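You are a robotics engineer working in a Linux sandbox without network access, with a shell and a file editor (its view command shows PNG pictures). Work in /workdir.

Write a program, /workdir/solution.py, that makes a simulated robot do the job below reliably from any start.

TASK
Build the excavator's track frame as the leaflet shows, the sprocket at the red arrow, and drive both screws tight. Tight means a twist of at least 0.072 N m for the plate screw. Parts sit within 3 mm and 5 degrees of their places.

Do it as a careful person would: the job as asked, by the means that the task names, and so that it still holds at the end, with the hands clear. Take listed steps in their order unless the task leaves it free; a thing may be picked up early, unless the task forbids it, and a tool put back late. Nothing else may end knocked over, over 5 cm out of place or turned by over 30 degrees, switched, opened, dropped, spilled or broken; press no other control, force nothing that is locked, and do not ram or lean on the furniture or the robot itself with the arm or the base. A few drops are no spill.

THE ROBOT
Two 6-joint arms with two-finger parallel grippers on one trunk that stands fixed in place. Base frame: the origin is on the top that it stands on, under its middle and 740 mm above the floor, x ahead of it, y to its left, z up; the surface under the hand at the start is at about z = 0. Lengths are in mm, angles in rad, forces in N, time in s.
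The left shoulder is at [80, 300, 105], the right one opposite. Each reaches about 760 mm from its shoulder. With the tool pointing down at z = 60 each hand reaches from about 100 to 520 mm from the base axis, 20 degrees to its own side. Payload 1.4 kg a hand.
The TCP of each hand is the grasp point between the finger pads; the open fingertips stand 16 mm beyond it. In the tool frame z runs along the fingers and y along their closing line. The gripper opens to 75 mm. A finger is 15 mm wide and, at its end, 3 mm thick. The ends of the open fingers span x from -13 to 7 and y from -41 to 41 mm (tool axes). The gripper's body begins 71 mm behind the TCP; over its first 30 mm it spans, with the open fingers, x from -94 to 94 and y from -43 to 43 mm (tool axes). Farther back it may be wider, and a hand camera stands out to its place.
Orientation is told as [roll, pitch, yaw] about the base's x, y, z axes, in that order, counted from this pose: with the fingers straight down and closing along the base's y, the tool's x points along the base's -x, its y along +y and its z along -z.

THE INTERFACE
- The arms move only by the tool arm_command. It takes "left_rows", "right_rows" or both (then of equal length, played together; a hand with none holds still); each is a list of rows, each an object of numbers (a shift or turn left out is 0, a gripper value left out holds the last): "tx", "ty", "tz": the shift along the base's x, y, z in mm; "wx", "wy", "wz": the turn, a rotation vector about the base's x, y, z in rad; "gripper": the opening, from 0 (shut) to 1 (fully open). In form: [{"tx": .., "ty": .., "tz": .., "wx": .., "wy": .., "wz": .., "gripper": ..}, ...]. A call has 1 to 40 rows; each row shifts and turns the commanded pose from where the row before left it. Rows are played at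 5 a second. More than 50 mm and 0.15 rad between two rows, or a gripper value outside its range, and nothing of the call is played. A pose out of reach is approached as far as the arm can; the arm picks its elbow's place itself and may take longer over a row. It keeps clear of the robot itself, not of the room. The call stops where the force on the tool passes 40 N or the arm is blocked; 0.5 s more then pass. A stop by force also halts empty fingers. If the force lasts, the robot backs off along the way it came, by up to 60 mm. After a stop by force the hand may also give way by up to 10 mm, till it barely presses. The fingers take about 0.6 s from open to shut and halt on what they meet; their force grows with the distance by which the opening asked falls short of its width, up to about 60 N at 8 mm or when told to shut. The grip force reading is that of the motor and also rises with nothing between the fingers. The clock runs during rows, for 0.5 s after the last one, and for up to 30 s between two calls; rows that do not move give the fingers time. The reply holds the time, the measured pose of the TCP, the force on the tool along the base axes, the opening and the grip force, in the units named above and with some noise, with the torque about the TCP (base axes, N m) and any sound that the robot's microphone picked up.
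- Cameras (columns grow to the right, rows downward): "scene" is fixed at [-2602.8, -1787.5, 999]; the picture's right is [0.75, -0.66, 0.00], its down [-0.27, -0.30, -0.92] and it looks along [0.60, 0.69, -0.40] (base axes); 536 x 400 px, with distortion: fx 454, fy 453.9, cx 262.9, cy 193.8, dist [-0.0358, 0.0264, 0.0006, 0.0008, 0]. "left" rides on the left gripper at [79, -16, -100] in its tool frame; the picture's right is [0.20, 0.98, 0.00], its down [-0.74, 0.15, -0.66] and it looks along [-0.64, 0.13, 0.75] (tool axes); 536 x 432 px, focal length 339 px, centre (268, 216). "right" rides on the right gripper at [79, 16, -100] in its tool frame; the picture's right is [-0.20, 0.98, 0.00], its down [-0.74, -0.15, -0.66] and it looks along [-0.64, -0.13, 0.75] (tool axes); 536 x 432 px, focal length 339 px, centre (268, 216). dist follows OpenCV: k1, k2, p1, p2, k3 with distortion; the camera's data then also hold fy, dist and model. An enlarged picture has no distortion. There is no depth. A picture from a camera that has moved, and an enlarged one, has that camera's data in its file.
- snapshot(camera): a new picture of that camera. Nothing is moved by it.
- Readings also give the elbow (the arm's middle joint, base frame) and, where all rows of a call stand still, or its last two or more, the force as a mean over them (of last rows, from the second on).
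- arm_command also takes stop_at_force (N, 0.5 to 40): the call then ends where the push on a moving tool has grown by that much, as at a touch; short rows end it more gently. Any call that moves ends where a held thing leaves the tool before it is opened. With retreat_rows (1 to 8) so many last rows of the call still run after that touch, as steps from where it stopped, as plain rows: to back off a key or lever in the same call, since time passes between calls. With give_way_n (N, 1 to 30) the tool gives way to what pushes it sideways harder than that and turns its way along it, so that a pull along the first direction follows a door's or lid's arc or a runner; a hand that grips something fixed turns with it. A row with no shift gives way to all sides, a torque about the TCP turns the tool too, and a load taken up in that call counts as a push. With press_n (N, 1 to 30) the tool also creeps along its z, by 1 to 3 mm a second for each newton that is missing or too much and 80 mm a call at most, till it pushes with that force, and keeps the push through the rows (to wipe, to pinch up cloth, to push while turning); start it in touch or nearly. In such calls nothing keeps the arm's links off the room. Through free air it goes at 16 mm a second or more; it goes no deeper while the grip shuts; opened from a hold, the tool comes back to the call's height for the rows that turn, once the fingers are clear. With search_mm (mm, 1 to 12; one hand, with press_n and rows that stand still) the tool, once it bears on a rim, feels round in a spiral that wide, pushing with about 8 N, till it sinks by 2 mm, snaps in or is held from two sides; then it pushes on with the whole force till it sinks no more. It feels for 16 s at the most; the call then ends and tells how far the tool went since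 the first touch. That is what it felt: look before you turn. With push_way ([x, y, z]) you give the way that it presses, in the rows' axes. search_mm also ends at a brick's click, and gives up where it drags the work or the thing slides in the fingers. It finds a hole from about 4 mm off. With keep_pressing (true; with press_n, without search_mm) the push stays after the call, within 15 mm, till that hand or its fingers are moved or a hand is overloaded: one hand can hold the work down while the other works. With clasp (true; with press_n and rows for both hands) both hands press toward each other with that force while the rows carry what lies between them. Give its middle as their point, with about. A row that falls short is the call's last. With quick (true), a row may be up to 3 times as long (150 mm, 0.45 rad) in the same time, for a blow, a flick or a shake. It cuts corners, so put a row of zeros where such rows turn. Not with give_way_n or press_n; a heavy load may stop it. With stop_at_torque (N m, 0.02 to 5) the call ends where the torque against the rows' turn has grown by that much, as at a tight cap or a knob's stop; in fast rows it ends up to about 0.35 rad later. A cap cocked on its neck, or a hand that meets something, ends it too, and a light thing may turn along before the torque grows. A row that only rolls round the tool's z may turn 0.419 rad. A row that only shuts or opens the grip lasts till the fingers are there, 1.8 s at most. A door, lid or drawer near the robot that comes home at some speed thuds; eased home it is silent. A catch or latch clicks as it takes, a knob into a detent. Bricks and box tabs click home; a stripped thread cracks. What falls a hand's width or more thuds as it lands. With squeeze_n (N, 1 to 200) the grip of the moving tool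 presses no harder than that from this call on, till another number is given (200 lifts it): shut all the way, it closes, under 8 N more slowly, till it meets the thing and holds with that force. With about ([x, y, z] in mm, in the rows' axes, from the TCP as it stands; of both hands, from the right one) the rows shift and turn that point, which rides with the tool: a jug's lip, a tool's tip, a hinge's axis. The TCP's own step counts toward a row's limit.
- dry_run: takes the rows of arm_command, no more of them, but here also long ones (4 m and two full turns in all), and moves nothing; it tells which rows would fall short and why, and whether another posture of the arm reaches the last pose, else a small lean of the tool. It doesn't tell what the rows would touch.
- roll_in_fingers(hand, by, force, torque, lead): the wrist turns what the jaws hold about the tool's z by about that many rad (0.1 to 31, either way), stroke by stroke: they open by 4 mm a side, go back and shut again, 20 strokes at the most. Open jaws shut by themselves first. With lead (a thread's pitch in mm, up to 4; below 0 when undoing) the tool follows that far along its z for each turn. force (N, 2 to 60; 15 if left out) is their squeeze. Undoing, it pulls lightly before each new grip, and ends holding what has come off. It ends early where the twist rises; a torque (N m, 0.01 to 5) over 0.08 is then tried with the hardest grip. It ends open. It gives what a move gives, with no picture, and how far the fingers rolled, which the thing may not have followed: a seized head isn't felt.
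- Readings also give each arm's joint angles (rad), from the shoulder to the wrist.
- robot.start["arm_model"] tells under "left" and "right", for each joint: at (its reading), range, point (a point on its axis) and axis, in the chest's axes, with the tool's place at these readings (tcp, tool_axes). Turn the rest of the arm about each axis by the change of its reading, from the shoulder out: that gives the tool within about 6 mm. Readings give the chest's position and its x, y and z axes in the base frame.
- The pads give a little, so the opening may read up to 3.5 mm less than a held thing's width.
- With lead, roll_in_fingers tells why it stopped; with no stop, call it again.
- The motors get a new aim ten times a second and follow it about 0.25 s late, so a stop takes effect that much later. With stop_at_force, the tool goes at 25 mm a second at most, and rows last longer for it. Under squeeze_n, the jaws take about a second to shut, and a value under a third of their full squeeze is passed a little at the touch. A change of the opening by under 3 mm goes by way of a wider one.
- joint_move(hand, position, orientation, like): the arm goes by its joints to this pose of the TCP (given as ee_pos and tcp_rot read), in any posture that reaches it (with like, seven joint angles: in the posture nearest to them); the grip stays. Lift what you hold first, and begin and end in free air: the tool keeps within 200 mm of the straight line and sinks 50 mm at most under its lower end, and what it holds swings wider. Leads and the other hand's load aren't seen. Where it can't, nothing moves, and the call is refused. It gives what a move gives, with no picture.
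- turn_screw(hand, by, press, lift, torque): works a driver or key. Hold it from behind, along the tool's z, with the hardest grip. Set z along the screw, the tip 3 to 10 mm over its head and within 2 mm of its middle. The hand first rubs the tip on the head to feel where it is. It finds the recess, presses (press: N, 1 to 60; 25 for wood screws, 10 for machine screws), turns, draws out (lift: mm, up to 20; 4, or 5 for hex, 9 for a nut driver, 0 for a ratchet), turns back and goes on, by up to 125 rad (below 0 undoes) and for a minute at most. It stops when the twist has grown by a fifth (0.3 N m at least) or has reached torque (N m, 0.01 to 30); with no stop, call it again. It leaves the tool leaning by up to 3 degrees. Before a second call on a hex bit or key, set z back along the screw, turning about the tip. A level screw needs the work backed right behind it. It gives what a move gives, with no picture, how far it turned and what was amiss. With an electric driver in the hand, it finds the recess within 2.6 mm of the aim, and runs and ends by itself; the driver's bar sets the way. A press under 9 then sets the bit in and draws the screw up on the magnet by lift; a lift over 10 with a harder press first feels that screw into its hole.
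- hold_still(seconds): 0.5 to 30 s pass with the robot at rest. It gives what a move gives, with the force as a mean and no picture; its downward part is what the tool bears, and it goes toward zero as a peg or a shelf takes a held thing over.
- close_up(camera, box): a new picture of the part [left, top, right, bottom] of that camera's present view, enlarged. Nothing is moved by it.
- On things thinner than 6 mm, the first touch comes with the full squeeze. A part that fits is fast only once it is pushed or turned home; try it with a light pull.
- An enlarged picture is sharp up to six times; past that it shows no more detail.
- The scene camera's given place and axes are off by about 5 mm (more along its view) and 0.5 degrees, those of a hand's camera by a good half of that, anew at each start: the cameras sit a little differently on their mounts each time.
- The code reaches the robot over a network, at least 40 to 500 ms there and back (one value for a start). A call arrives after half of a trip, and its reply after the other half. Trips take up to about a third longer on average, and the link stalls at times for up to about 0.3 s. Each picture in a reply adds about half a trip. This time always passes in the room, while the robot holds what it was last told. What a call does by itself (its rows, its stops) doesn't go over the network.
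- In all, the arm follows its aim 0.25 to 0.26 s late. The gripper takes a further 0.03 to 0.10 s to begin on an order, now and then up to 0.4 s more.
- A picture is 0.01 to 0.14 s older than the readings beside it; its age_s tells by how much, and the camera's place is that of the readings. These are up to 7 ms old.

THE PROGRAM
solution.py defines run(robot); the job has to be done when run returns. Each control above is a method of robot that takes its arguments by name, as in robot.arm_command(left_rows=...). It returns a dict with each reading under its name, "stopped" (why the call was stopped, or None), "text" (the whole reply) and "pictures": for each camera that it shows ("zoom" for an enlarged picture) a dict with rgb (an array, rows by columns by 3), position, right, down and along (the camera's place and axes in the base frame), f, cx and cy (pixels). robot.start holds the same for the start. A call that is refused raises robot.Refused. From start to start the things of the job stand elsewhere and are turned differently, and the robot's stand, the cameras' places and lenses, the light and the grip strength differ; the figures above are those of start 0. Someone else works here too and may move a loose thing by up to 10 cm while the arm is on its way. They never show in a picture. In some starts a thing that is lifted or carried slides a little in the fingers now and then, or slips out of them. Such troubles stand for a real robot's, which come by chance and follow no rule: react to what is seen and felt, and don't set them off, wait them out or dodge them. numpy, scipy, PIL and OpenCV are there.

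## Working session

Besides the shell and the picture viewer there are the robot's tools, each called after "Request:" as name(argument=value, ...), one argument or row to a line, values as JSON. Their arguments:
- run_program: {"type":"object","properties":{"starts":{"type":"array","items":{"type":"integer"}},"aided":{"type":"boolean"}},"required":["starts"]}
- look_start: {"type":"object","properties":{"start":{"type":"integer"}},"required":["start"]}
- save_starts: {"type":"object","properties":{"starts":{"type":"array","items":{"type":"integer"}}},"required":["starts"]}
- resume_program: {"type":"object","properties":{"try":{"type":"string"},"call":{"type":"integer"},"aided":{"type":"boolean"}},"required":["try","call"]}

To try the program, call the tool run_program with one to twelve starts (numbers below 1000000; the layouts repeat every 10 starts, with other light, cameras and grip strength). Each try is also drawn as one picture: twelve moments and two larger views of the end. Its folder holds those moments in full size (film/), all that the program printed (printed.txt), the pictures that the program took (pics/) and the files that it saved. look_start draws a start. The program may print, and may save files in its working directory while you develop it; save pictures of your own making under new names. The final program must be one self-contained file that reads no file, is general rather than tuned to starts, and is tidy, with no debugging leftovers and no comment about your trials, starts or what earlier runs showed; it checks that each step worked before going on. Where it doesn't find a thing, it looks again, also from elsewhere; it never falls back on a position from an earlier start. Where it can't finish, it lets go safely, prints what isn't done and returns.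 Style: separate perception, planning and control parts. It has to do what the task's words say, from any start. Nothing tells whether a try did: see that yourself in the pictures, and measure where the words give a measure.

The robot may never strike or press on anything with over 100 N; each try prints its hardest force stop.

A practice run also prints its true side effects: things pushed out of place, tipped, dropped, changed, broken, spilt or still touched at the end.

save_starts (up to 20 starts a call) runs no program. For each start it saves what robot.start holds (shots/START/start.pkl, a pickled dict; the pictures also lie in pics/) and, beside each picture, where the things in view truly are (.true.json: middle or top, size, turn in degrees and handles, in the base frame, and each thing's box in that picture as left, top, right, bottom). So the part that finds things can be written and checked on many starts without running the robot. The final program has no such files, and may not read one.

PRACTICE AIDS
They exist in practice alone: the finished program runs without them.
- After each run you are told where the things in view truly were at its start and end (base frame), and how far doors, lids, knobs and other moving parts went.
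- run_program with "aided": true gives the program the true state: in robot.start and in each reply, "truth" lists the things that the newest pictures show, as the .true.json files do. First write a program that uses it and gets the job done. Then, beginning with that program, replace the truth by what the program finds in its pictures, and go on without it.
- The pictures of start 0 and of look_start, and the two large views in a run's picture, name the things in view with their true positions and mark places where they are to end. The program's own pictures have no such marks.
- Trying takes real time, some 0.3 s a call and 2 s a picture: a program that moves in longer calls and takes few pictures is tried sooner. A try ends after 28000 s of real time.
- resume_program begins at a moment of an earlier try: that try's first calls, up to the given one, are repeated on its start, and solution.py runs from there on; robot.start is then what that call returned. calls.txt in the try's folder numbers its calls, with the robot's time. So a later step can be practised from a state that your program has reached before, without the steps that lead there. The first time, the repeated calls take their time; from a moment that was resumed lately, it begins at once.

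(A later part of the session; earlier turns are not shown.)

```bash
cd /workdir; cat src/g_hand.py src/h_bench.py
```

```text
from f_plan import *
# ======================================================================================================
# Control: one hand
# ======================================================================================================

ROW_KEYS = ("tx", "ty", "tz", "wx", "wy", "wz")
STILL = np.zeros(6)
SINK = np.array([0.0, 0.0, -1.0, 0.0, 0.0, 0.0])


class Setback(Exception):
    """A step did not work out; the weight tells how much that speaks against trying again."""

    def __init__(self, complaint, weight=1):
        super().__init__(complaint)
        self.weight = weight


def as_rows(steps):
    return [dict(zip(ROW_KEYS, map(float, step))) for step in steps]


def steps_between(poses):
    return [difference(b, a) for a, b in zip(poses, poses[1:])]


def thinned(items, count):
    """At most so many of the items, evenly spread and ending with the last."""
    return items[::-1][::(len(items) - 1) // count + 1][::-1]


class Hand:
    """Moves one arm in the room's true coordinates, and takes its pictures.

    load is the thing between its fingers, with its pose in the tool's frame.
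    """

    def __init__(self, robot, side):
        self.robot, self.side = robot, side
        self.arm = ArmModel(robot.start, side, self.leeway)
        self.focal = robot.start["pictures"][side]["f"]
        self.load = None
        self.take(robot.start)
        self.arm.mount = camera_mount(View(robot.start["pictures"][side], self.arm, self.q, self.opening))

    def take(self, reply):
        self.q = read_joints(reply, self.side)
        self.read = read_tool(reply, self.side)
        self.opening = reply[self.side + "_opening"]
        self.push = reply[self.side + "_contact_force"][2]
        self.twist = reply[self.side + "_torque"][2]

    @property
    def tool(self):
        return self.arm.real(self.arm.posture(self.q), self.read)

    @property
    def point(self):
        """The point of the tool that is steered: the foot of its load, else its fingertips."""
        return self.load.pose[:3, 3] if self.load else FINGERTIP

    @property
    def carried(self):
        """The load's pose in the room."""
        return self.tool @ self.load.pose

    @property
    def holds(self):
        """Whether the fingers are as far apart as their load asks."""
        if not self.load:
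            return False
        shape = self.load.shape
        return abs(self.opening - PLATE_WIDTH) < 5 if shape is PLATE else 2 < self.opening < 2 * shape.radius + 3

    def play(self, steps, opening=None, **options):
        """Plays rows of shifts and turns; returns whether the stop on torque that was asked for came."""
        rows = as_rows(steps)
        if opening is not None:
            rows[0]["gripper"] = float(np.clip(opening / FULL_OPENING, 0, 1))
        for first in range(0, len(rows), 40):
            reply = self.robot.arm_command(**{self.side + "_rows": rows[first:first + 40]}, **options)
            self.take(reply)
            if reply["stopped"] and "stop_at_torque" in options and "torque" in reply["stopped"]:
                return True
            if reply["stopped"]:
                raise Setback(f"the {self.side} arm stopped: {reply['stopped']}")
        return False

    def readings_along(self, way):
        """The tool's readings, a row apart, on the way through these joint readings with all joints moving evenly."""
        readings = [self.read]
        for start, goal in zip([self.q] + way, way):
            steps = np.array(steps_between([self.arm.forward(q)[0] for q in np.linspace(start, goal, 9)]))
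            longest = np.maximum(np.linalg.norm(steps[:, :3], axis=1) / 40, np.linalg.norm(steps[:, 3:], axis=1) / 0.12)
            readings += [self.arm.forward(q)[0] for q in np.linspace(start, goal, int(8 * longest.max()) + 2)[1:]]
        return readings

    def short_of(self, readings):
        """For each of these readings of the tool, whether the robot would fall short of it when it takes them in turn."""
        try:
            reply = self.robot.dry_run(**{self.side + "_rows": as_rows(steps_between([self.read] + readings))})
        except self.robot.Refused:
            return np.ones(len(readings), bool)
        listed = re.search(r"fall short: row ([\d, ]+)", reply["text"])
        return np.isin(1 + np.arange(len(readings)), [int(row) for row in re.findall(r"\d+", listed[1] if listed else "")])

    def would_pass(self, way):
        """Whether the robot, which keeps its arms off its own body, would go through these joint readings."""
        return not self.short_of(thinned(self.readings_along(way)[1:], 40)).any()

    def leeway(self, high, low):
        """The most of LEEWAYS by which the robot lets the tool stray between these joint readings; 0 if it won't go there."""
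        lead_in = self.readings_along([np.r_[q[0], TUCKED[1:5], q[5]] for q in (self.q, high)] + [high])
        top, bottom = self.arm.forward(high)[0], shifted(self.arm.forward(low)[0], -2 * UP)
        line = [top, nudged(top, difference(bottom, top) / 2), bottom]
        rings = [[shifted(middle, radius * heading(angle)) for middle in middles for angle in np.radians([0, 90, 180, 270])]
                 for radius, middles in zip(LEEWAYS[1:], (line[::-1], line))]
        short = self.short_of(thinned(lead_in[1:], 13) + line + rings[0] + rings[1])[-27:]
        return max((room for room, count in zip(LEEWAYS, (3, 15, 27)) if not short[:count].any()), default=0.0)

    def swing(self, way, opening=None):
        self.play(steps_between(self.readings_along(way)) + [STILL] * 2, opening)
        if np.abs(self.q - way[-1]).max() > 0.15:
            raise Setback(f"the {self.side} arm fell short of its goal")

    def reading_for(self, tool, near=None):
        q = self.arm.solve(tool, self.q if near is None else near, margin=-0.1)
        return self.arm.reading(self.arm.posture(self.q if q is None else q), tool)

    def line(self, tool, stride=20.0):
        """Goes to a pose in a straight line, by stride mm a row."""
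        whole = difference(self.reading_for(tool), self.read)
        count = int(max(norm(whole[:3]) / stride, norm(whole[3:]) / min(0.12, 0.01 * stride))) + 1
        self.play([whole / count] * count)

    def rise(self, level=TRAVEL_LEVEL, stride=10.0):
        """Lifts the fingertips straight up to that level."""
        if apply(self.tool, FINGERTIP)[2] < level - 3:
            self.line(raised_to(self.tool, level), stride)

    def twirl(self, point, first, last, step=0.14, opening=None, **options):
        """Turns the upright hand, with its fingertips at that point, from one yaw to another."""
        readings, q = [], self.q
        for yaw in np.linspace(first, last, int(abs(last - first) / step) + 2):
            tool = tips_at(point, hand_rotation(yaw))
            solved = self.arm.solve(tool, q, margin=-0.1)
            q = q if solved is None else solved
            readings.append(self.arm.reading(self.arm.posture(q), tool))
        return self.play(steps_between(readings), opening, **options)

    def miss(self, tool):
        """How far the steered point is from where that pose has it."""
        return apply(tool, self.point) - apply(self.tool, self.point)

    def settle(self, tool, within=0.4, tries=8):
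        """Works against friction and sag until the steered point is where that pose has it."""
        target, asked = self.reading_for(tool), self.read
        for _ in range(tries):
            step, off = difference(target, self.read), norm(self.miss(tool))
            if off < within and norm(step[3:]) < 0.008 * max(1.0, within):
                break
            if off + norm((asked - self.read)[:3, 3]) > 16:
                raise Setback(f"the {self.side} arm is held back")
            step *= 0.8 if off > 2 else 0.6
            asked = nudged(asked, step)
            self.play([step])

    def go(self, tool, stride, within):
        self.line(tool, stride)
        self.settle(tool, within)

    def lower(self, tool, stride=3.0, lean=6.0, within=2.0):
        """Sinks straight down to a pose in short steps, steering by the readings and pausing where it has strayed.

        It gives up once lean mm of commanded way have brought it no deeper or it bears hard, and takes that push back.
        Returns the height that is left.
        """
        target, pushed, pauses = self.reading_for(tool), 0.0, 12
        while (left := -self.miss(tool)[2]) > 0.4:
            if pushed > lean or self.push > 22:
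                self.play([-0.7 * max(pushed, 3.0) * SINK])
                break
            pausing = pauses > 0 and norm(self.miss(tool)[:2]) > within
            step = 0.7 * difference(target, self.read)
            step[:2] = np.clip(step[:2], -1.5, 1.5)
            step[2] = 0.0 if pausing else -min(max(0.8 * left, 0.8), stride)
            self.play([step])
            sunk = max(0.0, left + self.miss(tool)[2])
            pushed, pauses = max(0.0, pushed - step[2] - 1.3 * sunk), pauses - pausing
        return left

    def touch_down(self, way):
        """Sinks by a millimetre at a time, for at most that way, until the hand bears lightly on something."""
        pushed = 0.0
        for _ in range(way):
            before = self.read[2, 3]
            self.play([SINK])
            pushed = max(0.0, pushed + 1 - 1.3 * (before - self.read[2, 3]))
            if pushed > 3.5 or pushed > 1.5 and self.push > 6:
                return True
        return False

    def grip(self, squeeze):
        self.play([STILL], 0, squeeze_n=squeeze)

    def open(self, opening):
        self.load = None
        self.play([STILL], opening)

    def rest(self):
        self.take(self.robot.hold_still(seconds=0.5))

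    def enlarged(self, low, high):
        return self.robot.close_up(camera=self.side, box=[float(n) for n in (*low, *high)])["pictures"]["zoom"]

    def view_of(self, picture):
        view = View(picture, self.arm, self.q, self.opening)
        self.read = view.reading
        return view

    def look(self, point=None, width=None):
        """A picture; given a point of the room, one that shows about width mm around it."""
        local = None if point is None else apply(inverse(self.tool @ self.arm.camera_on_tool), point)
        zoom = 1 if point is None else min(6.0, PICTURE_SIZE[1] * local[2] / self.focal / width)
        if zoom < 1.05:
            return self.view_of(self.robot.snapshot(camera=self.side)["pictures"][self.side])
        half = PICTURE_SIZE / zoom / 2
        middle = np.clip(local[:2] / local[2] * self.focal + PICTURE_SIZE / 2, half, PICTURE_SIZE - half)
        return self.view_of(self.enlarged(middle - half, middle + half))

    def look_sharply(self):
        """The camera's whole view in twice the detail."""
        half = PICTURE_SIZE / 2
        tiles = [[self.enlarged(half * (x, y), half * (x + 1, y + 1)) for x in (0, 1)] for y in (0, 1)]
        return self.view_of(dict(tiles[0][0], rgb=np.vstack([np.hstack([tile["rgb"] for tile in row]) for row in tiles])))
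from g_hand import *
# ======================================================================================================
# Control: getting about over the bench and keeping track of what stands on it
# ======================================================================================================


class Bench:
    """What is known of the things on the table."""

    def __init__(self):
        self.frame = self.plate = self.rest = None
        self.loose, self.filled, self.screwed, self.plate_on = [], [], {}, False
        self.map, self.accounted, self.mistaken = TableMap(), [], []
        self.clutter = np.zeros((0, 4))

    @property
    def sheets(self):
        return [sheet for sheet in (self.frame, self.plate) if sheet]

    def lacking(self):
        """The shapes of which too few are known."""
        needed = [seat.shape for seat in SEATS if seat not in self.filled] + [SCREW] * (len(POSTS) - len(self.screwed))
        known = [thing.shape for thing in self.loose]
        return [shape for shape in PARTS if known.count(shape) < needed.count(shape)]

    def fill(self, seat):
        self.filled.append(seat)
        self.frame.shape = Frame(self.filled)

    def forget(self, point):
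        """Takes the loose part at that point off the list."""
        self.loose = [thing for thing in self.loose if norm((thing.middle - point)[:2]) > 8]

    def remap(self):
        self.accounted += [thing.hull for thing in self.loose + self.sheets]
        self.clutter = self.map.clutter(self.accounted)

    def columns(self, without=None, plate=True):
        """All that stands on the table as upright columns, except for the one at the given point."""
        columns = [thing.column for thing in self.loose]
        if self.frame:
            columns += [(*apply(self.frame.pose, (pin.x, pin.y, 0))[:2], pin.radius, pin.top + 1) for pin in self.frame.shape.solids]
            columns += [(*apply(self.frame.pose, (*post, 0))[:2], SCREW.radius, 42) for post in self.screwed]
            columns += [(x, y, 4, SHEET) for x, y, _ in apply(self.frame.pose, sheet_rim(10) * (0.97, 0.86, 1))]
        if self.plate and plate:
            columns += [(x, y, 10, z + PLATE_THICKNESS) for x, y, z in apply(self.plate.pose, sheet_rim(12) * (0.93, 0.64, 1))]
        if self.rest is not None:
            columns += [(*apply(self.rest, (x, 0, 0))[:2], 21, REST_LEVEL) for x in range(-45, 46, 15)]
        columns = np.reshape(columns, (-1, 4))
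        if without is not None:
            columns = columns[np.linalg.norm(columns[:, :2] - without[:2], axis=1) > 3]
        return np.vstack([columns, self.clutter, MAST])

    def free_spots(self, radius):
        """Points of the bare table that have this much room around them."""
        roomy = morph(self.map.bare, cv2.MORPH_ERODE, 2 * radius / MAP_CELL)
        points, columns = MAP[::6, ::6][roomy[::6, ::6]], self.columns()
        gaps = np.hypot(points[:, :1] - columns[:, 0], points[:, 1:2] - columns[:, 1]) - columns[:, 2]
        return points[gaps.min(1) > radius]


class Scout:
    """Takes the arms from place to place, calibrates them and finds things."""

    def __init__(self, robot):
        self.hands = [Hand(robot, "right"), Hand(robot, "left")]
        self.bench = Bench()
        self.colours = {}

    @property
    def ready(self):
        """The hands that have been calibrated."""
        return [hand for hand in self.hands if hand in self.colours]

    def columns(self, hand, without=None, plate=True):
        """What is in this hand's way while the other one is parked."""
        other = self.hands[hand is self.hands[0]].arm
        balls = arm_balls(other, PARKED, 0)[-len(BODY_BALLS) - len(LINK_BALLS):]
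        arm = balls[:, [0, 1, 3, 2]] + np.outer(balls[:, 3], (0, 0, 0, 1))
        return np.vstack([self.bench.columns(without, plate), arm] + [ARM_BASE + (*each.arm.base, 0) for each in self.hands])

    def unfold(self):
        for hand in self.hands:
            hand.swing([np.r_[hand.q[0], FOLDED[1:]], PARKED], 0)

    def park(self, but=None):
        for hand in self.hands:
            if hand is not but and np.abs(hand.q - PARKED).max() > 0.1:
                self.swing(hand, PARKED)

    def make_ready(self, hand, opening):
        """Parks the other arm and sets the fingers, as the robot judges a move by how both stand now."""
        self.park(but=hand)
        if not hand.load and abs(hand.opening - opening) > 2:
            hand.open(opening)

    def travel(self, hand, q, opening=None):
        self.park(but=hand)
        self.swing(hand, q, opening)

    def swing(self, hand, q, opening=None):
        if q is None:
            raise Setback(f"the {hand.side} arm doesn't reach there")
        load = load_balls(hand.load.shape, hand.load.pose) if hand.load else ()
        opening = None if hand.load else opening
        ways = plan_ways(hand.arm, hand.q, q, max(hand.opening, opening or 0), self.columns(hand), load)
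        way = next(filter(hand.would_pass, ways), None)
        if way is None:
            raise Setback(f"the {hand.side} arm has no free way")
        hand.swing(way, opening)

    def look_from(self, hand, q, point=None, width=None):
        self.travel(hand, q, 0)
        hand.rest()
        return hand.look(point, width)

    def overlook(self, hand, q, sharply=False):
        """A picture from high above, and the hulls of the robot in it."""
        self.travel(hand, q, 0)
        hand.rest()
        return hand.look_sharply() if sharply else hand.look(), robot_hulls([(each.arm, each.q) for each in self.hands])

    def prepare(self, hand):
        """Shows a hand the table and calibrates its arm by the arms' feet, the frame and the side plate."""
        bench, sightings, unmeasured = self.bench, [], []
        pictures = [self.overlook(hand, q) for q in NEAR_OVERLOOKS]
        colour = TableColour([view for view, _ in pictures])
        for view, _ in pictures:
            sightings += self.landmarks(view, colour, unmeasured)
        for q in FAR_OVERLOOKS:
            if not (bench.frame and (bench.plate or bench.rest is not None)):
                pictures.append(self.overlook(hand, q))
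                sightings += self.landmarks(pictures[-1][0], colour, unmeasured)
        learn(hand.arm, sightings, unmeasured)
        for view, hulls in pictures:
            view.update()
            bench.map.add(Overview(view, colour, hulls))
        bench.remap()
        for sheet, count in zip(bench.sheets[bench.plate_on:], (8, 5) if unmeasured else (5, 5)):
            points = [apply(sheet.pose, (x, 0, 5)) for x in (0, -50, 50, 20, -20)]
            views = plan_views(hand.arm, points, self.columns(hand), 35)
            for q, point in most_telling(hand.arm, views, working_postures(hand.arm), count):
                with suppress(Setback):
                    view = self.look_from(hand, q, point, 240)
                    fit = fit_sheet_freely(view, sheet.shape, sheet.pose)
                    if fit.share > 0.7:
                        sightings.append(Sighting(view, sheet, fit))
            learn(hand.arm, sightings, unmeasured)
        bench.remap()
        self.colours[hand] = colour

    def landmarks(self, view, colour, unmeasured):
        """The sightings in a picture from above; sheets that are found for the first time join the unmeasured."""
        bench, sightings = self.bench, []
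        for shape, fit in find_sheets(view, colour) if not bench.filled else []:
            name, level = ("frame", 0.0) if shape is FRAME else ("plate", REST_LEVEL)
            if getattr(bench, name) is None:
                setattr(bench, name, Thing(shape, levelled(fit.pose, level)))
                unmeasured.append(getattr(bench, name))
            if norm(difference(fit.pose, getattr(bench, name).pose) * (1, 1, 0, 0, 0, 300)) < 90:
                sightings.append(Sighting(view, getattr(bench, name), fit))
        for thing in [Thing(ARM_FOOT, pose(hand.arm.base)) for hand in self.hands] + bench.sheets[-1:] * bool(bench.filled):
            if len(view.outline(thing.shape, thing.pose)[0]) > 30:
                fit = fit_sheet_freely(view, thing.shape, thing.pose)
                if fit.share > 0.85 and fit.count > 30:
                    sightings.append(Sighting(view, thing, fit))
        return sightings

    def scan(self, hand, q):
        """Brings what is known of the loose parts up to date with what is seen from there."""
        bench = self.bench
        view, hulls = self.overlook(hand, q, sharply=True)
        overview = Overview(view, self.colours[hand], hulls)
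        bench.map.add(overview)
        scale = view.eye[2] / view.f
        sheets = [sheet.hull for sheet in bench.sheets]
        odd, clear = overview.odd_pixels(sheets), overview.open_to_view() & ~covered(view, sheets, 3 / scale)
        for thing in list(bench.loose):
            there = covered(view, [thing.hull])
            if there.any() and clear[there].all() and view.in_picture(view.pixels(thing.hull)).all() and not odd[there].any():
                bench.loose.remove(thing)
        odd &= ~covered(view, [thing.hull for thing in bench.loose] + bench.mistaken, 6 / scale)
        while spot := thickest_spot(view, odd):
            pixel, patch = spot
            odd_point = view.on_level(pixel, 10)
            thing = None
            if min(each.arm.radius(odd_point) for each in self.hands) < REACH:
                close = hand.look(odd_point, 100)
                thing = identify(close, overview.colour, close.pixels(odd_point), 8 + 0.6 * scale * patch.sum() ** 0.5)
            if thing and all(norm((thing.middle - other.middle)[:2]) > 8 for other in bench.loose):
                bench.loose.append(thing)
                explained = covered(view, [thing.hull], 6 / scale)
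                patch = explained if (explained & patch).any() else patch
            odd &= ~patch

    def take_stock(self, shapes, near=None):
        """Looks over the table until all parts of these shapes that are still needed are known, beginning near that point."""
        def distance(hand, q):
            return 0 if near is None else norm((hand.arm.real_at(q)[:3, 3] - near)[:2])

        for hand in sorted(self.hands, key=lambda hand: near is not None and (hand not in self.ready, hand.arm.radius(near))):
            for overlooks in (NEAR_OVERLOOKS[::-1], FAR_OVERLOOKS[::-1]):
                for q in sorted(overlooks, key=lambda q: distance(hand, q)):
                    if set(shapes) & set(self.bench.lacking()):
                        if hand not in self.ready:
                            self.prepare(hand)
                        self.scan(hand, q)
        self.bench.remap()

    def looks_at(self, hand, point, distance):
        """Pictures of that point from about that far, each from another side."""
        views = plan_views(hand.arm, [point], self.columns(hand), 25, (distance, 0.75 * distance))
        for q, _ in views[:3] + views[3::7]:
            with suppress(Setback):
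                if keeps_clear(hand.arm, [q]):
                    yield self.look_from(hand, q)

    def stations(self, hand, point):
        """Has the hand see a point from where it is, if that is over it, and then from two other sides."""
        if norm((hand.tool[:3, 3] - point)[:2]) < 40:
            yield
        hand.rise()
        yield from itertools.islice(self.looks_at(hand, point, 170), 2)

    def find_again(self, hand, sheet):
        """Measures where the frame or the plate lies after it may have been moved."""
        level = sheet.pose[2, 3]
        for view in itertools.islice(self.looks_at(hand, sheet.pose[:3, 3], 320), 4):
            guess = search(view, sheet.shape, levelled(sheet.pose, level), 115, np.radians(np.arange(-40, 41, 2.5)), level=True)[0]
            fits = [fit_sheet_freely(view, sheet.shape, guess)]
            fits += [fit for shape, fit in find_sheets(view, self.colours[hand]) if shape.name == sheet.shape.name]
            fit = max(fits, key=lambda fit: fit.share * fit.count)
            if fit.share > 0.65 and fit.count > 60:
                sheet.pose = fit.pose if sheet.shape is PLATE else levelled(fit.pose, 0.0)
                return
        raise Setback(f"the {sheet.shape.name} isn't to be seen")
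```

```bash
cd /workdir; sed -n 1,300p src/i_job.py
```

```text
from h_bench import *
# ======================================================================================================
# Control: picking parts up and getting them to where they belong
# ======================================================================================================


def poised(load, tool, foot, axis=UP):
    """The pose close to that of the tool in which the load stands along the axis with its foot at that point."""
    return upright(tool @ load.pose, foot, axis) @ inverse(load.pose)


class Mode(Enum):
    DIRECT = "carried straight to its place"
    RELAY = "carried to a spot on the way there"
    SHOVE = "pushed out of a place where it can't be gripped"


@dataclass
class Route:
    """What a hand does next to get a part to its place."""
    hand: Hand
    thing: Thing
    transfer: Transfer
    merit: float
    mode: Mode = Mode.DIRECT


class Handler(Scout):
    """Picks loose parts up, sets them down and hands them on from arm to arm."""

    def __init__(self, robot):
        super().__init__(robot)
        self.hand, self.grasp, self.last_place = self.hands[0], None, None

    def approach(self, hand, grasp):
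        self.hand, self.grasp = hand, grasp
        self.travel(hand, grasp.postures[0], grasp.opening)

    def reach_for(self, hand, thing, grasp):
        """Brings the hand down to a grasp at a part, following what the camera shows; returns the correction."""
        shape, plate, correction = thing.shape, self.bench.plate, pose()
        turns = np.radians(np.arange(-24, 25, 6)) if thing.lies else shape.turns
        self.last_place = thing.middle
        self.approach(hand, grasp)
        self.bench.forget(thing.middle)
        for height, reach, within in ((45, 20, 3.0), (6, 4, 0.5)):
            middle = thing.middle
            hand.go(raised_to(correction @ grasp.tool, thing.hull[:, 2].max() + height), 12, within)
            view = hand.look(middle, 2 * (max(shape.radius, 12 * thing.lies) + reach) + 25)
            fit = fit_lying([view], shape, thing.pose, reach, turns, [(PLATE, plate.pose)] if plate else [])
            if not fit.good:
                raise Setback(f"the {shape.name} isn't where it was seen")
            swing = turn(UP * (top_heading(fit.pose) - top_heading(thing.pose)) * thing.lies)
            thing.pose = fit.pose if thing.lies else upright(fit.pose, fit.pose[:3, 3])
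            correction = shifted(turned_about(middle, swing), thing.middle - middle) @ correction
        if hand.lower(correction @ grasp.tool) > 3:
            raise Setback(f"something is in the way at the {shape.name}")
        return correction

    def pick(self, hand, thing, grasp):
        self.reach_for(hand, thing, grasp)
        held = inverse(hand.tool) @ thing.pose
        held[1, 3] = 0
        hand.grip(30)
        hand.load = Thing(thing.shape, held)
        if not hand.holds:
            raise Setback(f"the fingers missed the {thing.shape.name}")
        hand.rise()

    def shove(self, hand, thing, transfer):
        """Pushes a part over the table; it then has to be found anew."""
        correction = self.reach_for(hand, thing, transfer.pick)
        first, last = correction @ transfer.pick.tool, correction @ transfer.put.tool
        hand.line(last, 4)
        hand.line(shifted(last, 6 * unit((first - last)[:3, 3]) + 2 * UP), 4)
        hand.rise(stride=6)

    def measure_load(self, hand, others=(), keep_depth=False):
        """Measures how the part sits between the fingers; returns the picture."""
        shape = hand.load.shape
        view = hand.look(apply(hand.carried, UP * shape.height / 3), 2 * shape.radius + 34)
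        fit = fit_held(view, shape, hand.carried, others)
        if not fit.good:
            raise Setback(f"the {shape.name} isn't seen between the fingers")
        seen = at_distance(fit.pose, view.eye, norm(hand.carried[:3, 3] - view.eye)) if keep_depth else fit.pose
        hand.load.pose = inverse(view.tool) @ seen
        return view

    def set_down(self, hand, grasp):
        """Sets the load on the table at that grasp; it then has to be found anew."""
        def aim(height):
            return shifted(grasp.tool, (height - apply(grasp.tool @ load.pose, load.shape.hull)[:, 2].min()) * UP)

        load = hand.load
        self.approach(hand, grasp)
        hand.go(aim(8), 10, 1.0)
        hand.lower(aim(-0.5), lean=3.0)
        self.last_place = hand.carried[:3, 3]
        hand.open(pick_opening(load.shape))
        hand.rise(stride=6)

    def spots(self, near):
        """Free places on the table where a part can be left for either arm, the handiest first."""
        spots = self.bench.free_spots(38)
        reach = [np.abs(np.linalg.norm(spots - hand.arm.base, axis=1) - 330) for hand in self.ready]
        return spots[np.argsort(np.max(reach, axis=0) + 0.1 * np.linalg.norm(spots - near, axis=1))][:90:3]

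    def put_aside(self, hand):
        """Stands the load on a free place."""
        for spot in self.spots(hand.carried[:3, 3]):
            if put := plan_put(hand.arm, hand.load, spot, self.columns(hand), hand.load.shape.safe_lean):
                return self.set_down(hand, put)
        raise Setback(f"there is no place to leave the {hand.load.shape.name}")

    def transfer(self, hand, thing, foot, lean=0.0):
        if hand.arm.radius(thing.middle) > REACH:
            return None
        self.make_ready(hand, pick_opening(thing.shape))
        return plan_transfer(hand.arm, thing, foot, self.columns(hand, thing.middle), self.columns(hand, foot), lean)

    def direct_route(self, things, foot):
        """The best route that brings one of these parts straight to that point, or None."""
        best = None
        for hand in self.ready:
            if not (best and best.merit > FAIR_MERIT):
                transfers = [(thing, self.transfer(hand, thing, foot)) for thing in things]
                best = best_of([best] + [Route(hand, thing, way, way.merit) for thing, way in transfers if way])
        return best

    def relay_route(self, things, foot):
        """The best route that first leaves one of these parts where it is taken on from more easily, or None."""
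        self.park()
        best, spots = None, self.spots(foot)
        onward = ((spot, self.direct_route([Thing(things[0].shape, pose(spot))], foot)) for spot in spots[:12])
        for spot, route in itertools.islice(((spot, route) for spot, route in onward if route), 4):
            for hand, thing in itertools.product(self.ready, things):
                if way := self.transfer(hand, thing, spot, thing.shape.safe_lean * thing.lies):
                    best = best_of([best, Route(hand, thing, way, rating(way.merit, route.merit) - RELAY_COST, Mode.RELAY)])
            if best and best.merit > FAIR_MERIT - RELAY_COST:
                break
        for spot, hand, thing in itertools.product(spots[:8], self.ready, things):
            if thing.lies and not (best and best.merit > FAIR_MERIT - 2 * RELAY_COST):
                way = plan_turning(hand.arm, thing, spot, self.columns(hand, thing.middle))
                best = best_of([best, way and Route(hand, thing, way, way.merit - 2 * RELAY_COST, Mode.RELAY)])
        return best

    def shoving_route(self, things):
        """The best route that pushes one of these parts to where it has more room, or None."""
        best = None
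        for hand, thing in itertools.product(self.ready, things):
            if not (best and best.merit > FAIR_MERIT) and hand.arm.radius(thing.middle) < REACH:
                self.make_ready(hand, thing.column[2])
                if way := plan_shove(hand.arm, thing, self.columns(hand, thing.middle)):
                    best = best_of([best, Route(hand, thing, way, way.merit, Mode.SHOVE)])
        return best

    def route(self, things, foot):
        """The best route for one of these parts, or None; the second arm is called in where the first has no fair one."""
        best = self.direct_route(things, foot)
        if not (best and best.merit > FAIR_MERIT):
            best = best_of([best, self.relay_route(things, foot)])
        if not (best and best.merit > FAIR_MERIT - RELAY_COST) and len(self.ready) < len(self.hands):
            self.prepare(self.hands[1])
            return self.route(things, foot)
        if not (best and best.merit > POOR_MERIT):
            best = best_of([best, self.shoving_route(things)])
        return best

    def follow(self, route):
        if route.mode is Mode.SHOVE:
            return self.shove(route.hand, route.thing, route.transfer)
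        self.pick(route.hand, route.thing, route.transfer.pick)
        if route.mode is Mode.RELAY:
            self.set_down(route.hand, route.transfer.put)

    def fetch(self, shape, foot):
        """Gets a part of that shape into a hand, over that point; returns the hand and the grasp that sets it there."""
        bench = self.bench
        for _ in range(7):
            if load := self.hand.load:
                put = load.shape is shape and plan_put(self.hand.arm, load, foot, self.columns(self.hand, foot))
                if put:
                    self.approach(self.hand, put)
                    return self.hand, put
                self.put_aside(self.hand)
            self.take_stock([shape], self.last_place)
            things = [thing for thing in bench.loose if thing.shape is shape]
            if not things:
                bench.mistaken.clear()
                raise Setback(f"no {shape.name} is to be seen", weight=3)
            if route := self.route(things, foot):
                self.follow(route)
            else:
                bench.mistaken += [thing.hull for thing in things]
                bench.loose = [thing for thing in bench.loose if thing not in things]
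        raise Setback(f"no {shape.name} can be brought to its place", weight=2)


# ======================================================================================================
# The job
# ======================================================================================================

PATIENCE = 8


class Builder(Handler):
    """Takes the leaflet's steps in their order."""

    def steps(self):
        """Each step as its name and the function that takes it."""
        yield "finding the frame and the parts", self.survey
        for number, seat in enumerate(SEATS, 1):
            yield f"fitting part {number} ({seat.shape.name})", partial(self.mount, seat)
        yield "laying the side plate on", self.lay_plate
        for number, post in enumerate(POSTS, 1):
            yield f"setting screw {number}", partial(self.set_screw, post)
        for number, post in enumerate(POSTS, 1):
            yield f"driving screw {number}", partial(self.drive_screw, post)
        yield "trying screw 1 once more", partial(self.drive_screw, POSTS[0])

    def build(self):
        """Takes all steps; returns the names of those that aren't done."""
        steps = list(self.steps())
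        while steps and self.persist(*steps[0]):
            steps.pop(0)
        self.withdraw()
        return [name for name, _ in steps]

    def persist(self, name, step):
        patience = PATIENCE
        while patience > 0:
            try:
                if patience < PATIENCE:
                    self.recover()
                step()
                self.grasp = None
                return True
            except Setback as setback:
                print(f"Setback in {name}: {setback}")
                patience -= setback.weight
        return False

    def free_hands(self):
        """Opens fingers that are down and hold nothing, and lifts both hands."""
        for hand in self.hands:
            hand.rest()
            if not hand.holds and apply(hand.tool, FINGERTIP)[2] < TRAVEL_LEVEL - 10:
                hand.open(min(hand.opening + 6, FULL_OPENING))
            hand.load = hand.load if hand.holds else None
            hand.rise(stride=5)

    def recover(self):
        """Gets clear after a setback, and looks where the frame and the plate are now."""
        bench = self.bench
        if self.grasp:
            self.hand.arm.failed.append(self.grasp.postures[-1])
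        self.grasp = None
        if self.hand.load:
            self.last_place = self.hand.carried[:3, 3]
            if self.hand.load.shape is PLATE:
                bench.plate = Thing(PLATE, levelled(self.hand.carried, REST_LEVEL))
        self.free_hands()
        if self.hand.load and self.hand.load.shape is PLATE:
            bench.plate = None
        if self.hand in self.ready:
            for sheet in bench.sheets[bench.plate_on:]:
                self.find_again(self.hand, sheet)

    def withdraw(self):
        """Leaves what a hand still holds on the table, and parks both arms."""
        with suppress(Setback):
            self.free_hands()
            if self.hand.load and self.hand.load.shape is PLATE:
                self.lay_plate_down(self.hand, self.bench.rest)
            elif self.hand.load:
                self.put_aside(self.hand)
        with suppress(Setback):
            self.park()

    def survey(self):
        if not self.ready:
            self.unfold()
        for hand in self.hands:
            if len(self.bench.sheets) < 2 or not self.ready:
                self.prepare(hand)
        if len(self.bench.sheets) < 2:
            raise Setback("the frame or the side plate isn't to be seen")
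        self.take_stock(PARTS)

    def measure(self, hand, sheet, close=None):
        """Measures the frame or the plate under the hand, in a wide picture and a close one from the same place."""
        others = [(hand.load.shape, hand.carried)] if hand.load else []
        views = [hand.look()] + [close] * bool(close)
        fit = fit_lying(views, sheet.shape, sheet.pose, 10, np.radians(np.arange(-4.5, 5, 1.5)), others)
        if not fit.good:
            raise Setback(f"the {sheet.shape.name} isn't where it was")
        sheet.pose = fit.pose
        if self.bench.plate_on:
            self.bench.frame.pose = levelled(fit.pose, 0.0)
```

```bash
cd /workdir; sed -n 300,560p src/i_job.py; cat dev/dv.py
```

```text
    def let_go_near(self, point):
        """Whether the last part left the fingers over that point."""
        return not self.hand.load and self.last_place is not None and norm((self.last_place - point)[:2]) < 25

    def mount(self, seat):
        """Puts a part on its seat, unless one that slipped has landed there."""
        frame = self.bench.frame
        frame.pose = levelled(frame.pose, 0.0)
        point = apply(frame.pose, (*seat.at, seat.level))
        if not (self.let_go_near(point) and self.is_seated(self.hand, seat)):
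            self.slide_on(*self.fetch(seat.shape, point), seat)
            if not self.is_seated(self.hand, seat):
                raise Setback(f"the {seat.shape.name} isn't down on its seat")
        self.bench.fill(seat)

    def slide_on(self, hand, put, seat):
        """Slides the part in the hand down its pin."""
        def aim(level):
            return poised(hand.load, put.tool, apply(frame.pose, (*seat.at, level)), frame.pose[:3, 2])

        frame = self.bench.frame
        hand.go(aim(seat.pin_top + 14), 8, 1.5)
        self.measure(hand, frame, self.measure_load(hand))
        hand.go(aim(seat.pin_top + 3), 8, 0.6)
        for _ in range(5):
            hand.go(aim(seat.entry + 3), 4, 0.5)
            self.measure(hand, frame, self.measure_load(hand))
            hand.settle(aim(seat.entry + 2))
            if hand.lower(aim(seat.entry - 5), 1.5, within=0.7) < 1:
                break
        else:
            raise Setback(f"the {seat.shape.name} doesn't go over its pin")
        hand.lower(aim(seat.level + 0.5), 5.0)
        self.last_place = hand.carried[:3, 3]
        hand.open(release_opening(seat.shape))
        hand.rise(55, 8)

    def is_seated(self, hand, seat):
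        """Looks whether a part is down on that seat; one that is stuck on the pin counts as loose."""
        bench, frame = self.bench, self.bench.frame
        point = apply(frame.pose, (*seat.at, seat.level + 14))
        bench.forget(point)
        for _ in self.stations(hand, point):
            close = hand.look(point, 2 * seat.shape.radius + 50)
            self.measure(hand, frame, close)
            others = [(other.shape, frame.pose @ other.pose) for other in bench.filled if other.at != seat.at]
            fit = fit_on_pin(close, seat.shape, frame.pose @ seat.pose, (0, 4, 8, 13, 18, 23), others)
            if fit.good:
                hand.rise()
                stuck = apply(inverse(frame.pose), fit.pose[:3, 3])[2] > seat.level + 4
                bench.loose += [Thing(seat.shape, fit.pose)] * int(stuck)
                return not stuck
        return False

    def lift_plate(self):
        bench, plate = self.bench, self.bench.plate
        seat = levelled(bench.frame.pose, POST_TOP)
        for hand in self.hands:
            if hand not in self.ready:
                self.prepare(hand)
            self.make_ready(hand, PLATE_OPENING)
            hold = plan_plate_hold(hand.arm, plate.pose, seat, self.columns(hand, plate=False))
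            if hold is not None:
                break
        else:
            raise Setback("no arm can both lift the side plate and lay it on")
        self.hand = hand
        self.travel(hand, above(hand.arm, plate.pose @ hold), PLATE_OPENING)
        for height in (28, 10):
            hand.go(shifted(plate.pose @ hold, (height + 2) * UP), 10, 0.6)
            self.measure(hand, plate)
        if hand.lower(plate.pose @ hold) > 2.5:
            raise Setback("something is in the way at the side plate")
        held = inverse(hand.tool) @ plate.pose
        hand.grip(60)
        hand.load = Thing(PLATE, held)
        if not hand.holds:
            raise Setback("the fingers missed the side plate")
        bench.plate, bench.rest = None, plate.pose if bench.rest is None else bench.rest
        hand.rise(stride=6)

    def lay_plate_down(self, hand, place):
        tool = place @ inverse(hand.load.pose)
        self.travel(hand, above(hand.arm, tool))
        hand.go(shifted(tool, 10 * UP), 8, 1.0)
        hand.lower(tool)
        hand.open(PLATE_OPENING)
        self.bench.plate = Thing(PLATE, place)
        hand.rise()

    def lay_plate(self):
        """Lays the side plate over all pins, arrow over arrow."""
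        def aim(level, aside=0.0):
            return frame.pose @ pose((0, aside, level)) @ inverse(hand.load.pose)

        def roomy(aside):
            grasp = judge_grasp(hand.arm, aim(48, aside), PLATE_WIDTH, columns, 50)
            return (grasp and keeps_clear(hand.arm, grasp.postures)
                    and clearance(arm_balls(hand.arm, grasp.postures[1], PLATE_WIDTH, load_balls(PLATE, hand.load.pose)), columns) > 6)

        bench, frame = self.bench, self.bench.frame
        if not self.hand.load:
            self.lift_plate()
        hand, columns = self.hand, self.columns(self.hand)
        frame.pose = levelled(frame.pose, 0.0)
        sides = [next(filter(roomy, (75 * side, 60 * side, 45 * side)), None) for side in (-1, 1)]
        sides = list(filter(None, sides)) or [0.0]
        self.travel(hand, above(hand.arm, aim(48, sides[0])))
        for _ in range(3):
            hand.rise(48)
            seen = []
            for aside in sides:
                hand.line(aim(48, aside), 15)
                hand.rest()
                self.measure_plate_in_hand(hand)
                self.measure(hand, frame)
                seen.append(frame.pose)
            frame.pose = nudged(seen[0], difference(seen[-1], seen[0]) / 2)
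            hand.line(aim(44), 10)
            for _ in range(3):
                hand.go(aim(AXLE_TOP + 3), 4, 0.4)
                if hand.lower(aim(POST_TOP), 1.5, within=0.7) < 2:
                    return self.release_plate(hand)
        raise Setback("the side plate doesn't go over the pins")

    def measure_plate_in_hand(self, hand):
        view = hand.look()
        guess = search(view, PLATE, hand.carried, 12, np.radians(np.arange(-4, 5)))[0]
        fit = refine([view], PLATE, guess, [3] * 3 + [0.04] * 3)
        if not fit.good:
            raise Setback("the side plate isn't seen between the fingers")
        hand.load.pose = inverse(view.tool) @ fit.pose

    def release_plate(self, hand):
        bench = self.bench
        bench.plate = Thing(PLATE, hand.carried)
        hand.open(PLATE_OPENING)
        hand.rise(stride=8)
        self.measure(hand, bench.plate)
        off = difference(bench.plate.pose, bench.frame.pose @ pose(POST_TOP * UP))
        if off[2] > 3.5 or norm(off[:2]) > 3:
            raise Setback("the side plate isn't down on the posts")
        bench.plate_on = True

    def set_screw(self, post):
        """Sets a screw into its post, unless one that slipped has landed there."""
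        point = apply(self.bench.plate.pose, (*post, -2))
        if not (self.let_go_near(point) and self.stands_in_hole(self.hand, post)):
            self.insert_screw(*self.fetch(SCREW, point), post)
            if not self.stands_in_hole(self.hand, post):
                raise Setback("the screw doesn't stand in its hole")

    def insert_screw(self, hand, put, post):
        """Feels for the plate with the screw in the hand, then sinks it through the hole."""
        def aim(height, aside=0.0):
            return poised(hand.load, put.tool, apply(plate.pose, (post[0], post[1] + aside, PLATE_THICKNESS + height)))

        def height_of(point):
            return apply(inverse(plate.pose), point)[2] - PLATE_THICKNESS

        plate = self.bench.plate
        hand.go(aim(8, -6), 8, 1.0)
        self.measure(hand, plate, self.measure_load(hand))
        hand.line(aim(3, -6), 8)
        if not hand.touch_down(12):
            raise Setback("the screw doesn't meet the plate")
        view = self.measure_load(hand)
        self.measure(hand, plate, view)
        foot = hand.carried[:3, 3]
        distance = norm(foot - view.eye) * height_of(view.eye) / (height_of(view.eye) - height_of(foot))
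        hand.load.pose = inverse(hand.tool) @ at_distance(hand.carried, view.eye, distance)
        for _ in range(10):
            hand.play([-2.5 * SINK])
            hand.line(aim(2.5), 3)
            self.measure(hand, plate, self.measure_load(hand, keep_depth=True))
            hand.settle(aim(1.5), 0.5)
            hand.play([SINK * (height_of(hand.carried[:3, 3]) + 2.5) / 4] * 4)
            hand.play([SINK])
            if height_of(hand.carried[:3, 3]) < -1.5:
                hand.lower(aim(SCREW_TRAVEL - SCREW_LENGTH), 2.0, 3.0)
                self.measure_load(hand, [(PLATE, plate.pose)], keep_depth=True)
                if height_of(hand.carried[:3, 3]) < -3:
                    break
                hand.play([-2.5 * SINK] * 2)
        else:
            raise Setback("the screw doesn't go into its hole")
        self.last_place = hand.carried[:3, 3]
        hand.open(SCREW_OPENING)
        hand.line(shifted(hand.tool, 6 * UP), 3)

    def stands_in_hole(self, hand, post):
        """Looks whether a screw stands in that post, and notes how high."""
        for _ in self.stations(hand, apply(self.bench.plate.pose, (*post, PLATE_THICKNESS))):
            gap = self.gap_under_head(hand, post, (SCREW_TRAVEL, 7, 9))
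            if gap is not None:
                hand.rise()
                self.bench.screwed[post] = gap
                return True
        return False

    def gap_under_head(self, hand, post, guesses):
        """Measures the plate and how high a screw's head stands over it; None where the screw isn't seen."""
        plate = self.bench.plate
        close = hand.look(apply(plate.pose, (*post, PLATE_THICKNESS + guesses[0])), 40)
        self.measure(hand, plate, close)
        home = plate.pose @ pose((*post, PLATE_THICKNESS - SCREW_LENGTH))
        fit = fit_on_pin(close, SCREW, home, guesses, [(PLATE, plate.pose)])
        return float(fit.pose[2, 3] - home[2, 3]) if fit.good else None

    def drive_screw(self, post):
        """Turns a screw in with the fingertips, stroke by stroke, until twice in a row its twist stops the hand."""
        def over_post(height):
            return apply(plate.pose, (*post, PLATE_THICKNESS + height))

        def grip_height():
            return max(bench.screwed[post] - 0.5, 1.0)

        bench, plate = self.bench, self.bench.plate
        for hand in self.ready:
            self.make_ready(hand, SCREW_OPENING)
            first, last = plan_stroke(hand.arm, over_post(1), self.columns(hand, over_post(1)))
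            if first - last > 0.5:
                break
        else:
            raise Setback("no hand has room to turn the screw")
        self.hand, rotation, stops = hand, hand_rotation(first), 0
        self.travel(hand, above(hand.arm, tips_at(over_post(0), rotation)), SCREW_OPENING)
        hand.go(tips_at(over_post(14), rotation), 10, 1.5)
        self.measure(hand, plate)
        for _ in range(int(60 / (first - last)) + 6):
            hand.go(tips_at(over_post(grip_height() + 1), rotation), 3, 1.5)
            gap = self.gap_under_head(hand, post, [bench.screwed[post]])
            bench.screwed[post] = bench.screwed[post] if gap is None else gap
            if stops >= 2 and bench.screwed[post] < 1:
                return hand.rise()
            hand.settle(tips_at(over_post(grip_height()), rotation), 0.7)
            hand.grip(20)
            if hand.opening < 5:
                raise Setback("the fingers missed the screw's head")
            stopped = hand.twirl(over_post(grip_height()), first, last, 0.05 if stops else 0.14, stop_at_torque=0.1)
            stops = stops + 1 if stopped else 0
            reached = first - 1.6 + wrap(hand_yaw(hand.tool) - first + 1.6)
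            bench.screwed[post] = max(0.0, bench.screwed[post] - SCREW_PITCH * (first - reached) / (2 * np.pi))
            hand.open(SCREW_OPENING)
            hand.play([-1.5 * SINK])
            hand.twirl(over_post(grip_height() + 1.5), reached, first)
        raise Setback("the screw doesn't get tight")


def run(robot):
    undone = Builder(robot).build()
    print("Not done: " + "; ".join(undone) + "." if undone else "The track frame is built and both screws are tight.")
import sys; sys.path[:0]=['/workdir/src','/workdir/dev']
import built
from built import *
import pickle,time
np.set_printoptions(suppress=True,precision=2,linewidth=200)
LOG=[]; TRACE=[]
_view_of=Hand.view_of
def _vo(self,picture):
    v=_view_of(self,picture); LOG.append(dict(tag=sys._getframe(2).f_code.co_name,side=self.side,rgb=cv2.imencode('.png',v.rgb)[1],f=v.f,centre=v.centre,read_tool=v.reading,q=self.q.copy(),opening=v.opening,errors=self.arm.errors.copy(),mount=self.arm.mount,truth=getattr(self.robot,'truth',None),t=getattr(self,'time',0),load=self.load and (self.load.shape.name,self.load.pose.copy()))); print(f'[{len(LOG)-1}]',end=''); return v
Hand.view_of=_vo
_take=Hand.take
def take(self,reply):
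    extra=[l for l in reply['text'].split('\n') if not l.startswith(('left_','right_','chest','time')) and 'joints allow' not in l and 'stops so far' not in l and 'of its own' not in l and l!='taken']
    if extra or reply['stopped']: print('  !',self.side,reply['time'],reply['stopped'],extra)
    self.time=reply['time']; self.F=np.array(reply[self.side+'_contact_force']); self.G=reply[self.side+'_grasp_force']
    return _take(self,reply)
Hand.take=take
class Spy:
    def __init__(s,robot): s._r=robot; s.start=robot.start; s.Refused=robot.Refused; s.truth=robot.start.get('truth'); s.n=0
    def __getattr__(s,k):
        f=getattr(s._r,k)
        def g(**kw):
            o=f(**kw); s.n+=1
            if o.get('truth'): s.truth=o['truth']
            return o
        return g
_play=Hand.play
def play(self,steps,opening=None,**o):
    a=self.tool
    try: return _play(self,steps,opening,**o)
    finally: TRACE.append(dict(by=sys._getframe(1).f_code.co_name,side=self.side,t=self.time,n=getattr(self.robot,'n',0),pic=len(LOG),cmd=np.sum(steps,0),did=difference(self.tool,a),tip=apply(self.tool,FINGERTIP),pt=apply(self.tool,self.point),F=self.F,G=self.G,tw=self.twist,op=self.opening,q=self.q,tool=self.tool))
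Hand.play=play
def save(robot,**k): pickle.dump(dict(start=robot.start,pics=LOG,trace=TRACE,**k),open('log.pkl','wb'))
def true(robot,name,near=None):
    ts=[t for t in robot.truth if t['name']==name]
    if near is not None: ts.sort(key=lambda t:norm(np.array(t['centre'][:2])-near[:2]))
    return ts[0] if ts else None
def tpose(t): return flat_pose(t['centre'][0],t['centre'][1],np.radians(t['yaw']),t['foot_top_z'][0])
def rgb_of(p): return p['rgb'] if p['rgb'].ndim==3 else cv2.imdecode(p['rgb'],1)
def view_of(d,k,arm=None):
    p=d['pics'][k]
    if arm is None:
        arm=ArmModel(d['start'],p['side']); arm.mount=p['mount']; arm.errors=p['errors']
    cam=p['read_tool']@arm.given_mount
    return View(dict(rgb=rgb_of(p),f=p['f'],cx=p['centre'][0]+.5,cy=p['centre'][1]+.5,position=cam[:3,3],right=cam[:3,0],down=cam[:3,1],along=cam[:3,2]),arm,p['q'],p['opening'])
def tipped(start,side):
    arm=ArmModel(start,side); arm.mount=camera_mount(View(start['pictures'][side],arm,read_joints(start,side),75)); return arm
def loadrun(r):
    import glob
    return pickle.load(open(glob.glob(f'/workdir/runs/{r}*/log.pkl')[0],'rb'))
def overlay(v,things,k=1,others=()):
    im=cv2.resize(v.rgb,None,fx=k,fy=k,interpolation=cv2.INTER_CUBIC)
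    for (s,p),c in zip(things,itertools.cycle([(0,255,0),(255,0,255),(0,255,255),(255,60,0)])):
        for u in v.outline(s,p,others)[1]: cv2.circle(im,tuple(np.round((u+0.5)*k-0.5).astype(int)),0 if k<2 else 1,c,-1)
    return im
def true_columns(layout,skip=()):
    C=[(0,0,52,70),(0,0,25,900),(60,300,45,130),(60,-300,45,130)]
    for t in layout:
        if 'size' not in t or t['name'] in ('plate rest','track frame') or any(t is s for s in skip): continue
        T=tpose(t); a,b,h=t['size']; top=t['foot_top_z'][1]
        if a<60: C.append((*t['centre'][:2],a/2*(1.3 if 'electric' in t['name'] else 1),top)); continue
        for x in np.arange(-a/2+8,a/2,16):
            for y in np.arange(-b/2+8,b/2,16):
                p=apply(T,(x,y,0)); C.append((p[0],p[1],10,min(top,(y+b/2+8)*1.4) if 'leaflet' in t['name'] else top))
    return np.array(C,float)
LAY=pickle.load(open('/workdir/dev/layouts.pkl','rb'))
SH={s.name:s for s in PARTS}
NAMED={**SH,'PLATE':PLATE,'FRAME':FRAME,**{f'seat{i}':s for i,s in enumerate(SEATS)}}
class _P(pickle.Pickler):
    def persistent_id(s,o):
        if isinstance(o,Spy): return 'robot'
        for k,v in NAMED.items():
            if o is v: return k
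    def reducer_override(s,o):
        if isinstance(o,View): return _mkview,(o.__dict__.setdefault('_jpg',None) is None and o.__dict__.update(_jpg=cv2.imencode('.jpg',o.rgb,[1,93])[1]) or o._jpg,{k:v for k,v in o.__dict__.items() if k not in ('rgb','lab','edge_field','_jpg')})
        return NotImplemented
def _mkview(png,d):
    v=View.__new__(View); v.__dict__.update(d); v.rgb=cv2.imdecode(png,1); return v
def checkpoint(robot,J,name):
    with open(f'ck_{name}.pkl','wb') as f: _P(f).dump(J)
def restore(robot,path):
    class U(pickle.Unpickler):
        def persistent_load(s,k): return robot if k=='robot' else NAMED[k]
    return U(open('/workdir/runs/'+path,'rb')).load()

# ---- tracing
def fmt(p): return f"{np.round(p[:3,3],1)} lean {np.degrees(lean_of(p)):.1f} yaw {np.degrees(yaw_of(p)):.1f}"
def wrapf(name,show):
    f=getattr(built,name)
    def g(*a,**k):
        r=f(*a,**k); m=show(r,*a,**k)
        if m: print('   ',name,m)
        return r
    setattr(built,name,g)
def wrapm(cls,name,show,before=None):
    f=getattr(cls,name)
    def g(self,*a,**k):
        if before: print(before(self,*a,**k))
        r=f(self,*a,**k); m=show and show(r,self,*a,**k)
        if m: print('   ',name,m)
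        return r
    g.__name__=name; setattr(cls,name,g)
def show_route(r,*a):
    if not r: return 'none'
    t=r.transfer
    return f"{r.mode.name} {r.merit:.0f} {r.hand.side} {r.thing.middle.round()} lies {r.thing.lies} pick q {t.pick.postures[1].round(2)} yaw {np.degrees(hand_yaw(t.pick.tool)):.0f} gap {t.pick.gap:.0f} merit {t.pick.merit:.0f}+{t.put.merit:.0f} tilt {np.pi-lean_of(t.pick.tool):.2f} put q {t.put.postures[1].round(2)} gap {t.put.gap:.0f} at {t.put.tool[:3,3].round()}"
def trace():
    sf=lambda r,shape: f"{shape.name} {fmt(r.pose)} share {r.share:.2f} n {r.count}"
    wrapf('fit_lying',lambda r,v,shape,*a,**k: sys._getframe(2).f_code.co_name!='fit_part' and sf(r,shape))
    wrapf('fit_held',lambda r,v,shape,g,*a,**k: f"{shape.name} moved {np.round(v.tool[:3,:3].T@(r.pose-g)[:3,3],1)} lean {np.degrees(lean_of(r.pose)):.1f} share {r.share:.2f} n {r.count}")
    wrapf('fit_on_pin',lambda r,v,shape,seat,*a,**k: f"{shape.name} off {np.round((r.pose-seat)[:3,3],1)} lean {np.degrees(lean_of(r.pose)):.1f} share {r.share:.2f} n {r.count}")
    wrapf('identify',lambda r,v,c,px,reach: f"{r.shape.name} {fmt(r.pose)}" if r else f"none at {v.on_level(px,10).round()}")
    wrapf('learn',lambda r,arm,s,u: f"{np.round(r,1)} {[fmt(t.pose) for t in u]} base {arm.errors[21:24].round(1)}")
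    wrapf('plan_stroke',lambda r,*a: f"{r[0]-r[1]:.2f}")
    wrapf('plan_plate_hold',lambda r,*a: 'none' if r is None else f"{r[:3,3].round()} {np.degrees(np.pi-lean_of(r)):.0f}")
    wrapm(Handler,'route',show_route)
    wrapm(Handler,'shoving_route',show_route)
    wrapm(Hand,'lower',lambda r,h,tool,*a,**k: f"left {r:.1f} miss {h.miss(tool).round(1)} F {h.push}")
    wrapm(Hand,'grip',lambda r,h,*a: sys._getframe(2).f_code.co_name!='drive_screw' and f"opening {h.opening}")
    wrapm(Hand,'twirl',lambda r,h,*a,**k: k and f"stop {r} twist {h.twist} opening {h.opening}")
    wrapm(Hand,"would_pass",lambda r,h,way: not r and f"no {len(way)} {np.round(way[-1],2).tolist()}")
    wrapm(Scout,'prepare',None,lambda s,h: f'  prepare {h.side}')
    wrapm(Scout,'find_again',lambda r,s,h,sheet: fmt(sheet.pose))
class Enough(Exception): pass
def develop(robot,resume=None,step=0,stop=None,strokes=None):
    robot=Spy(robot); t0=time.time(); trace()
    J=restore(robot,f'{resume}/ck_{step}.pkl') if resume else Builder(robot)
    if not hasattr(J.bench.map,'airy'):
        from t_carve import remake
        J.bench.map=remake(resume)[1]; J.bench.remap()
    steps=list(J.steps())[:stop]; persist=Builder.persist; k=STEP; k[0]=step
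    def p(self,name,f):
        checkpoint(robot,self,k[0]); print(f"== {k[0]} {name} call {robot.n} sim {max(getattr(h,'time',0) for h in self.hands)} real {time.time()-t0:.0f}"); k[0]+=1
        cnt[0]=0; sys.stdout.flush()
        try: return persist(self,name,f)
        except Enough: self.hand.rise(); return True
    cnt=[0]; tw=Hand.twirl
    def twirl(self,*a,**kw):
        r=tw(self,*a,**kw); cnt[0]+=not kw
        if strokes and cnt[0]>=strokes: raise Enough()
        return r
    Hand.twirl=twirl
    Builder.persist=p; Builder.steps=lambda self: steps[step:]
    try: undone=J.build()
    finally: save(robot)
    print('UNDONE',undone,'sim',max(h.time for h in J.hands),'real',round(time.time()-t0))
def layout_of(robot):
    t=[t for t in robot.start['truth'] if t['name'] in('track frame','side plate')]
    for k in range(10):
        if all(any(u['name']==v['name'] and norm(np.subtract(u['centre'],v['centre']))<3 for u in LAY[k] if 'centre' in u) for v in t): return k
def let_fall(h,why):
    print('  INJECTED DROP',why,h.load.shape.name,h.carried[:3,3].round())
    h.play([STILL],min(75,h.opening+16)); h.play([STILL],0); raise Setback('the held thing left the tool')
def inject(rise=(),over=()):
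    """test faults: lets the load fall in these steps, at the top of the lift or over its place"""
    rise,over=list(rise),list(over); r0=Hand.rise; m0=Handler.measure_load
    def r(self,*a,**k):
        r0(self,*a,**k)
        if self.load and STEP[0]-1 in rise and sys._getframe(1).f_code.co_name in('pick','lift_plate'): rise.remove(STEP[0]-1); let_fall(self,'rise')
    def m(self,hand,*a,**k):
        if STEP[0]-1 in over: over.remove(STEP[0]-1); let_fall(hand,'over')
        return m0(self,hand,*a,**k)
    Hand.rise=r; Handler.measure_load=m
STEP=[0]
```

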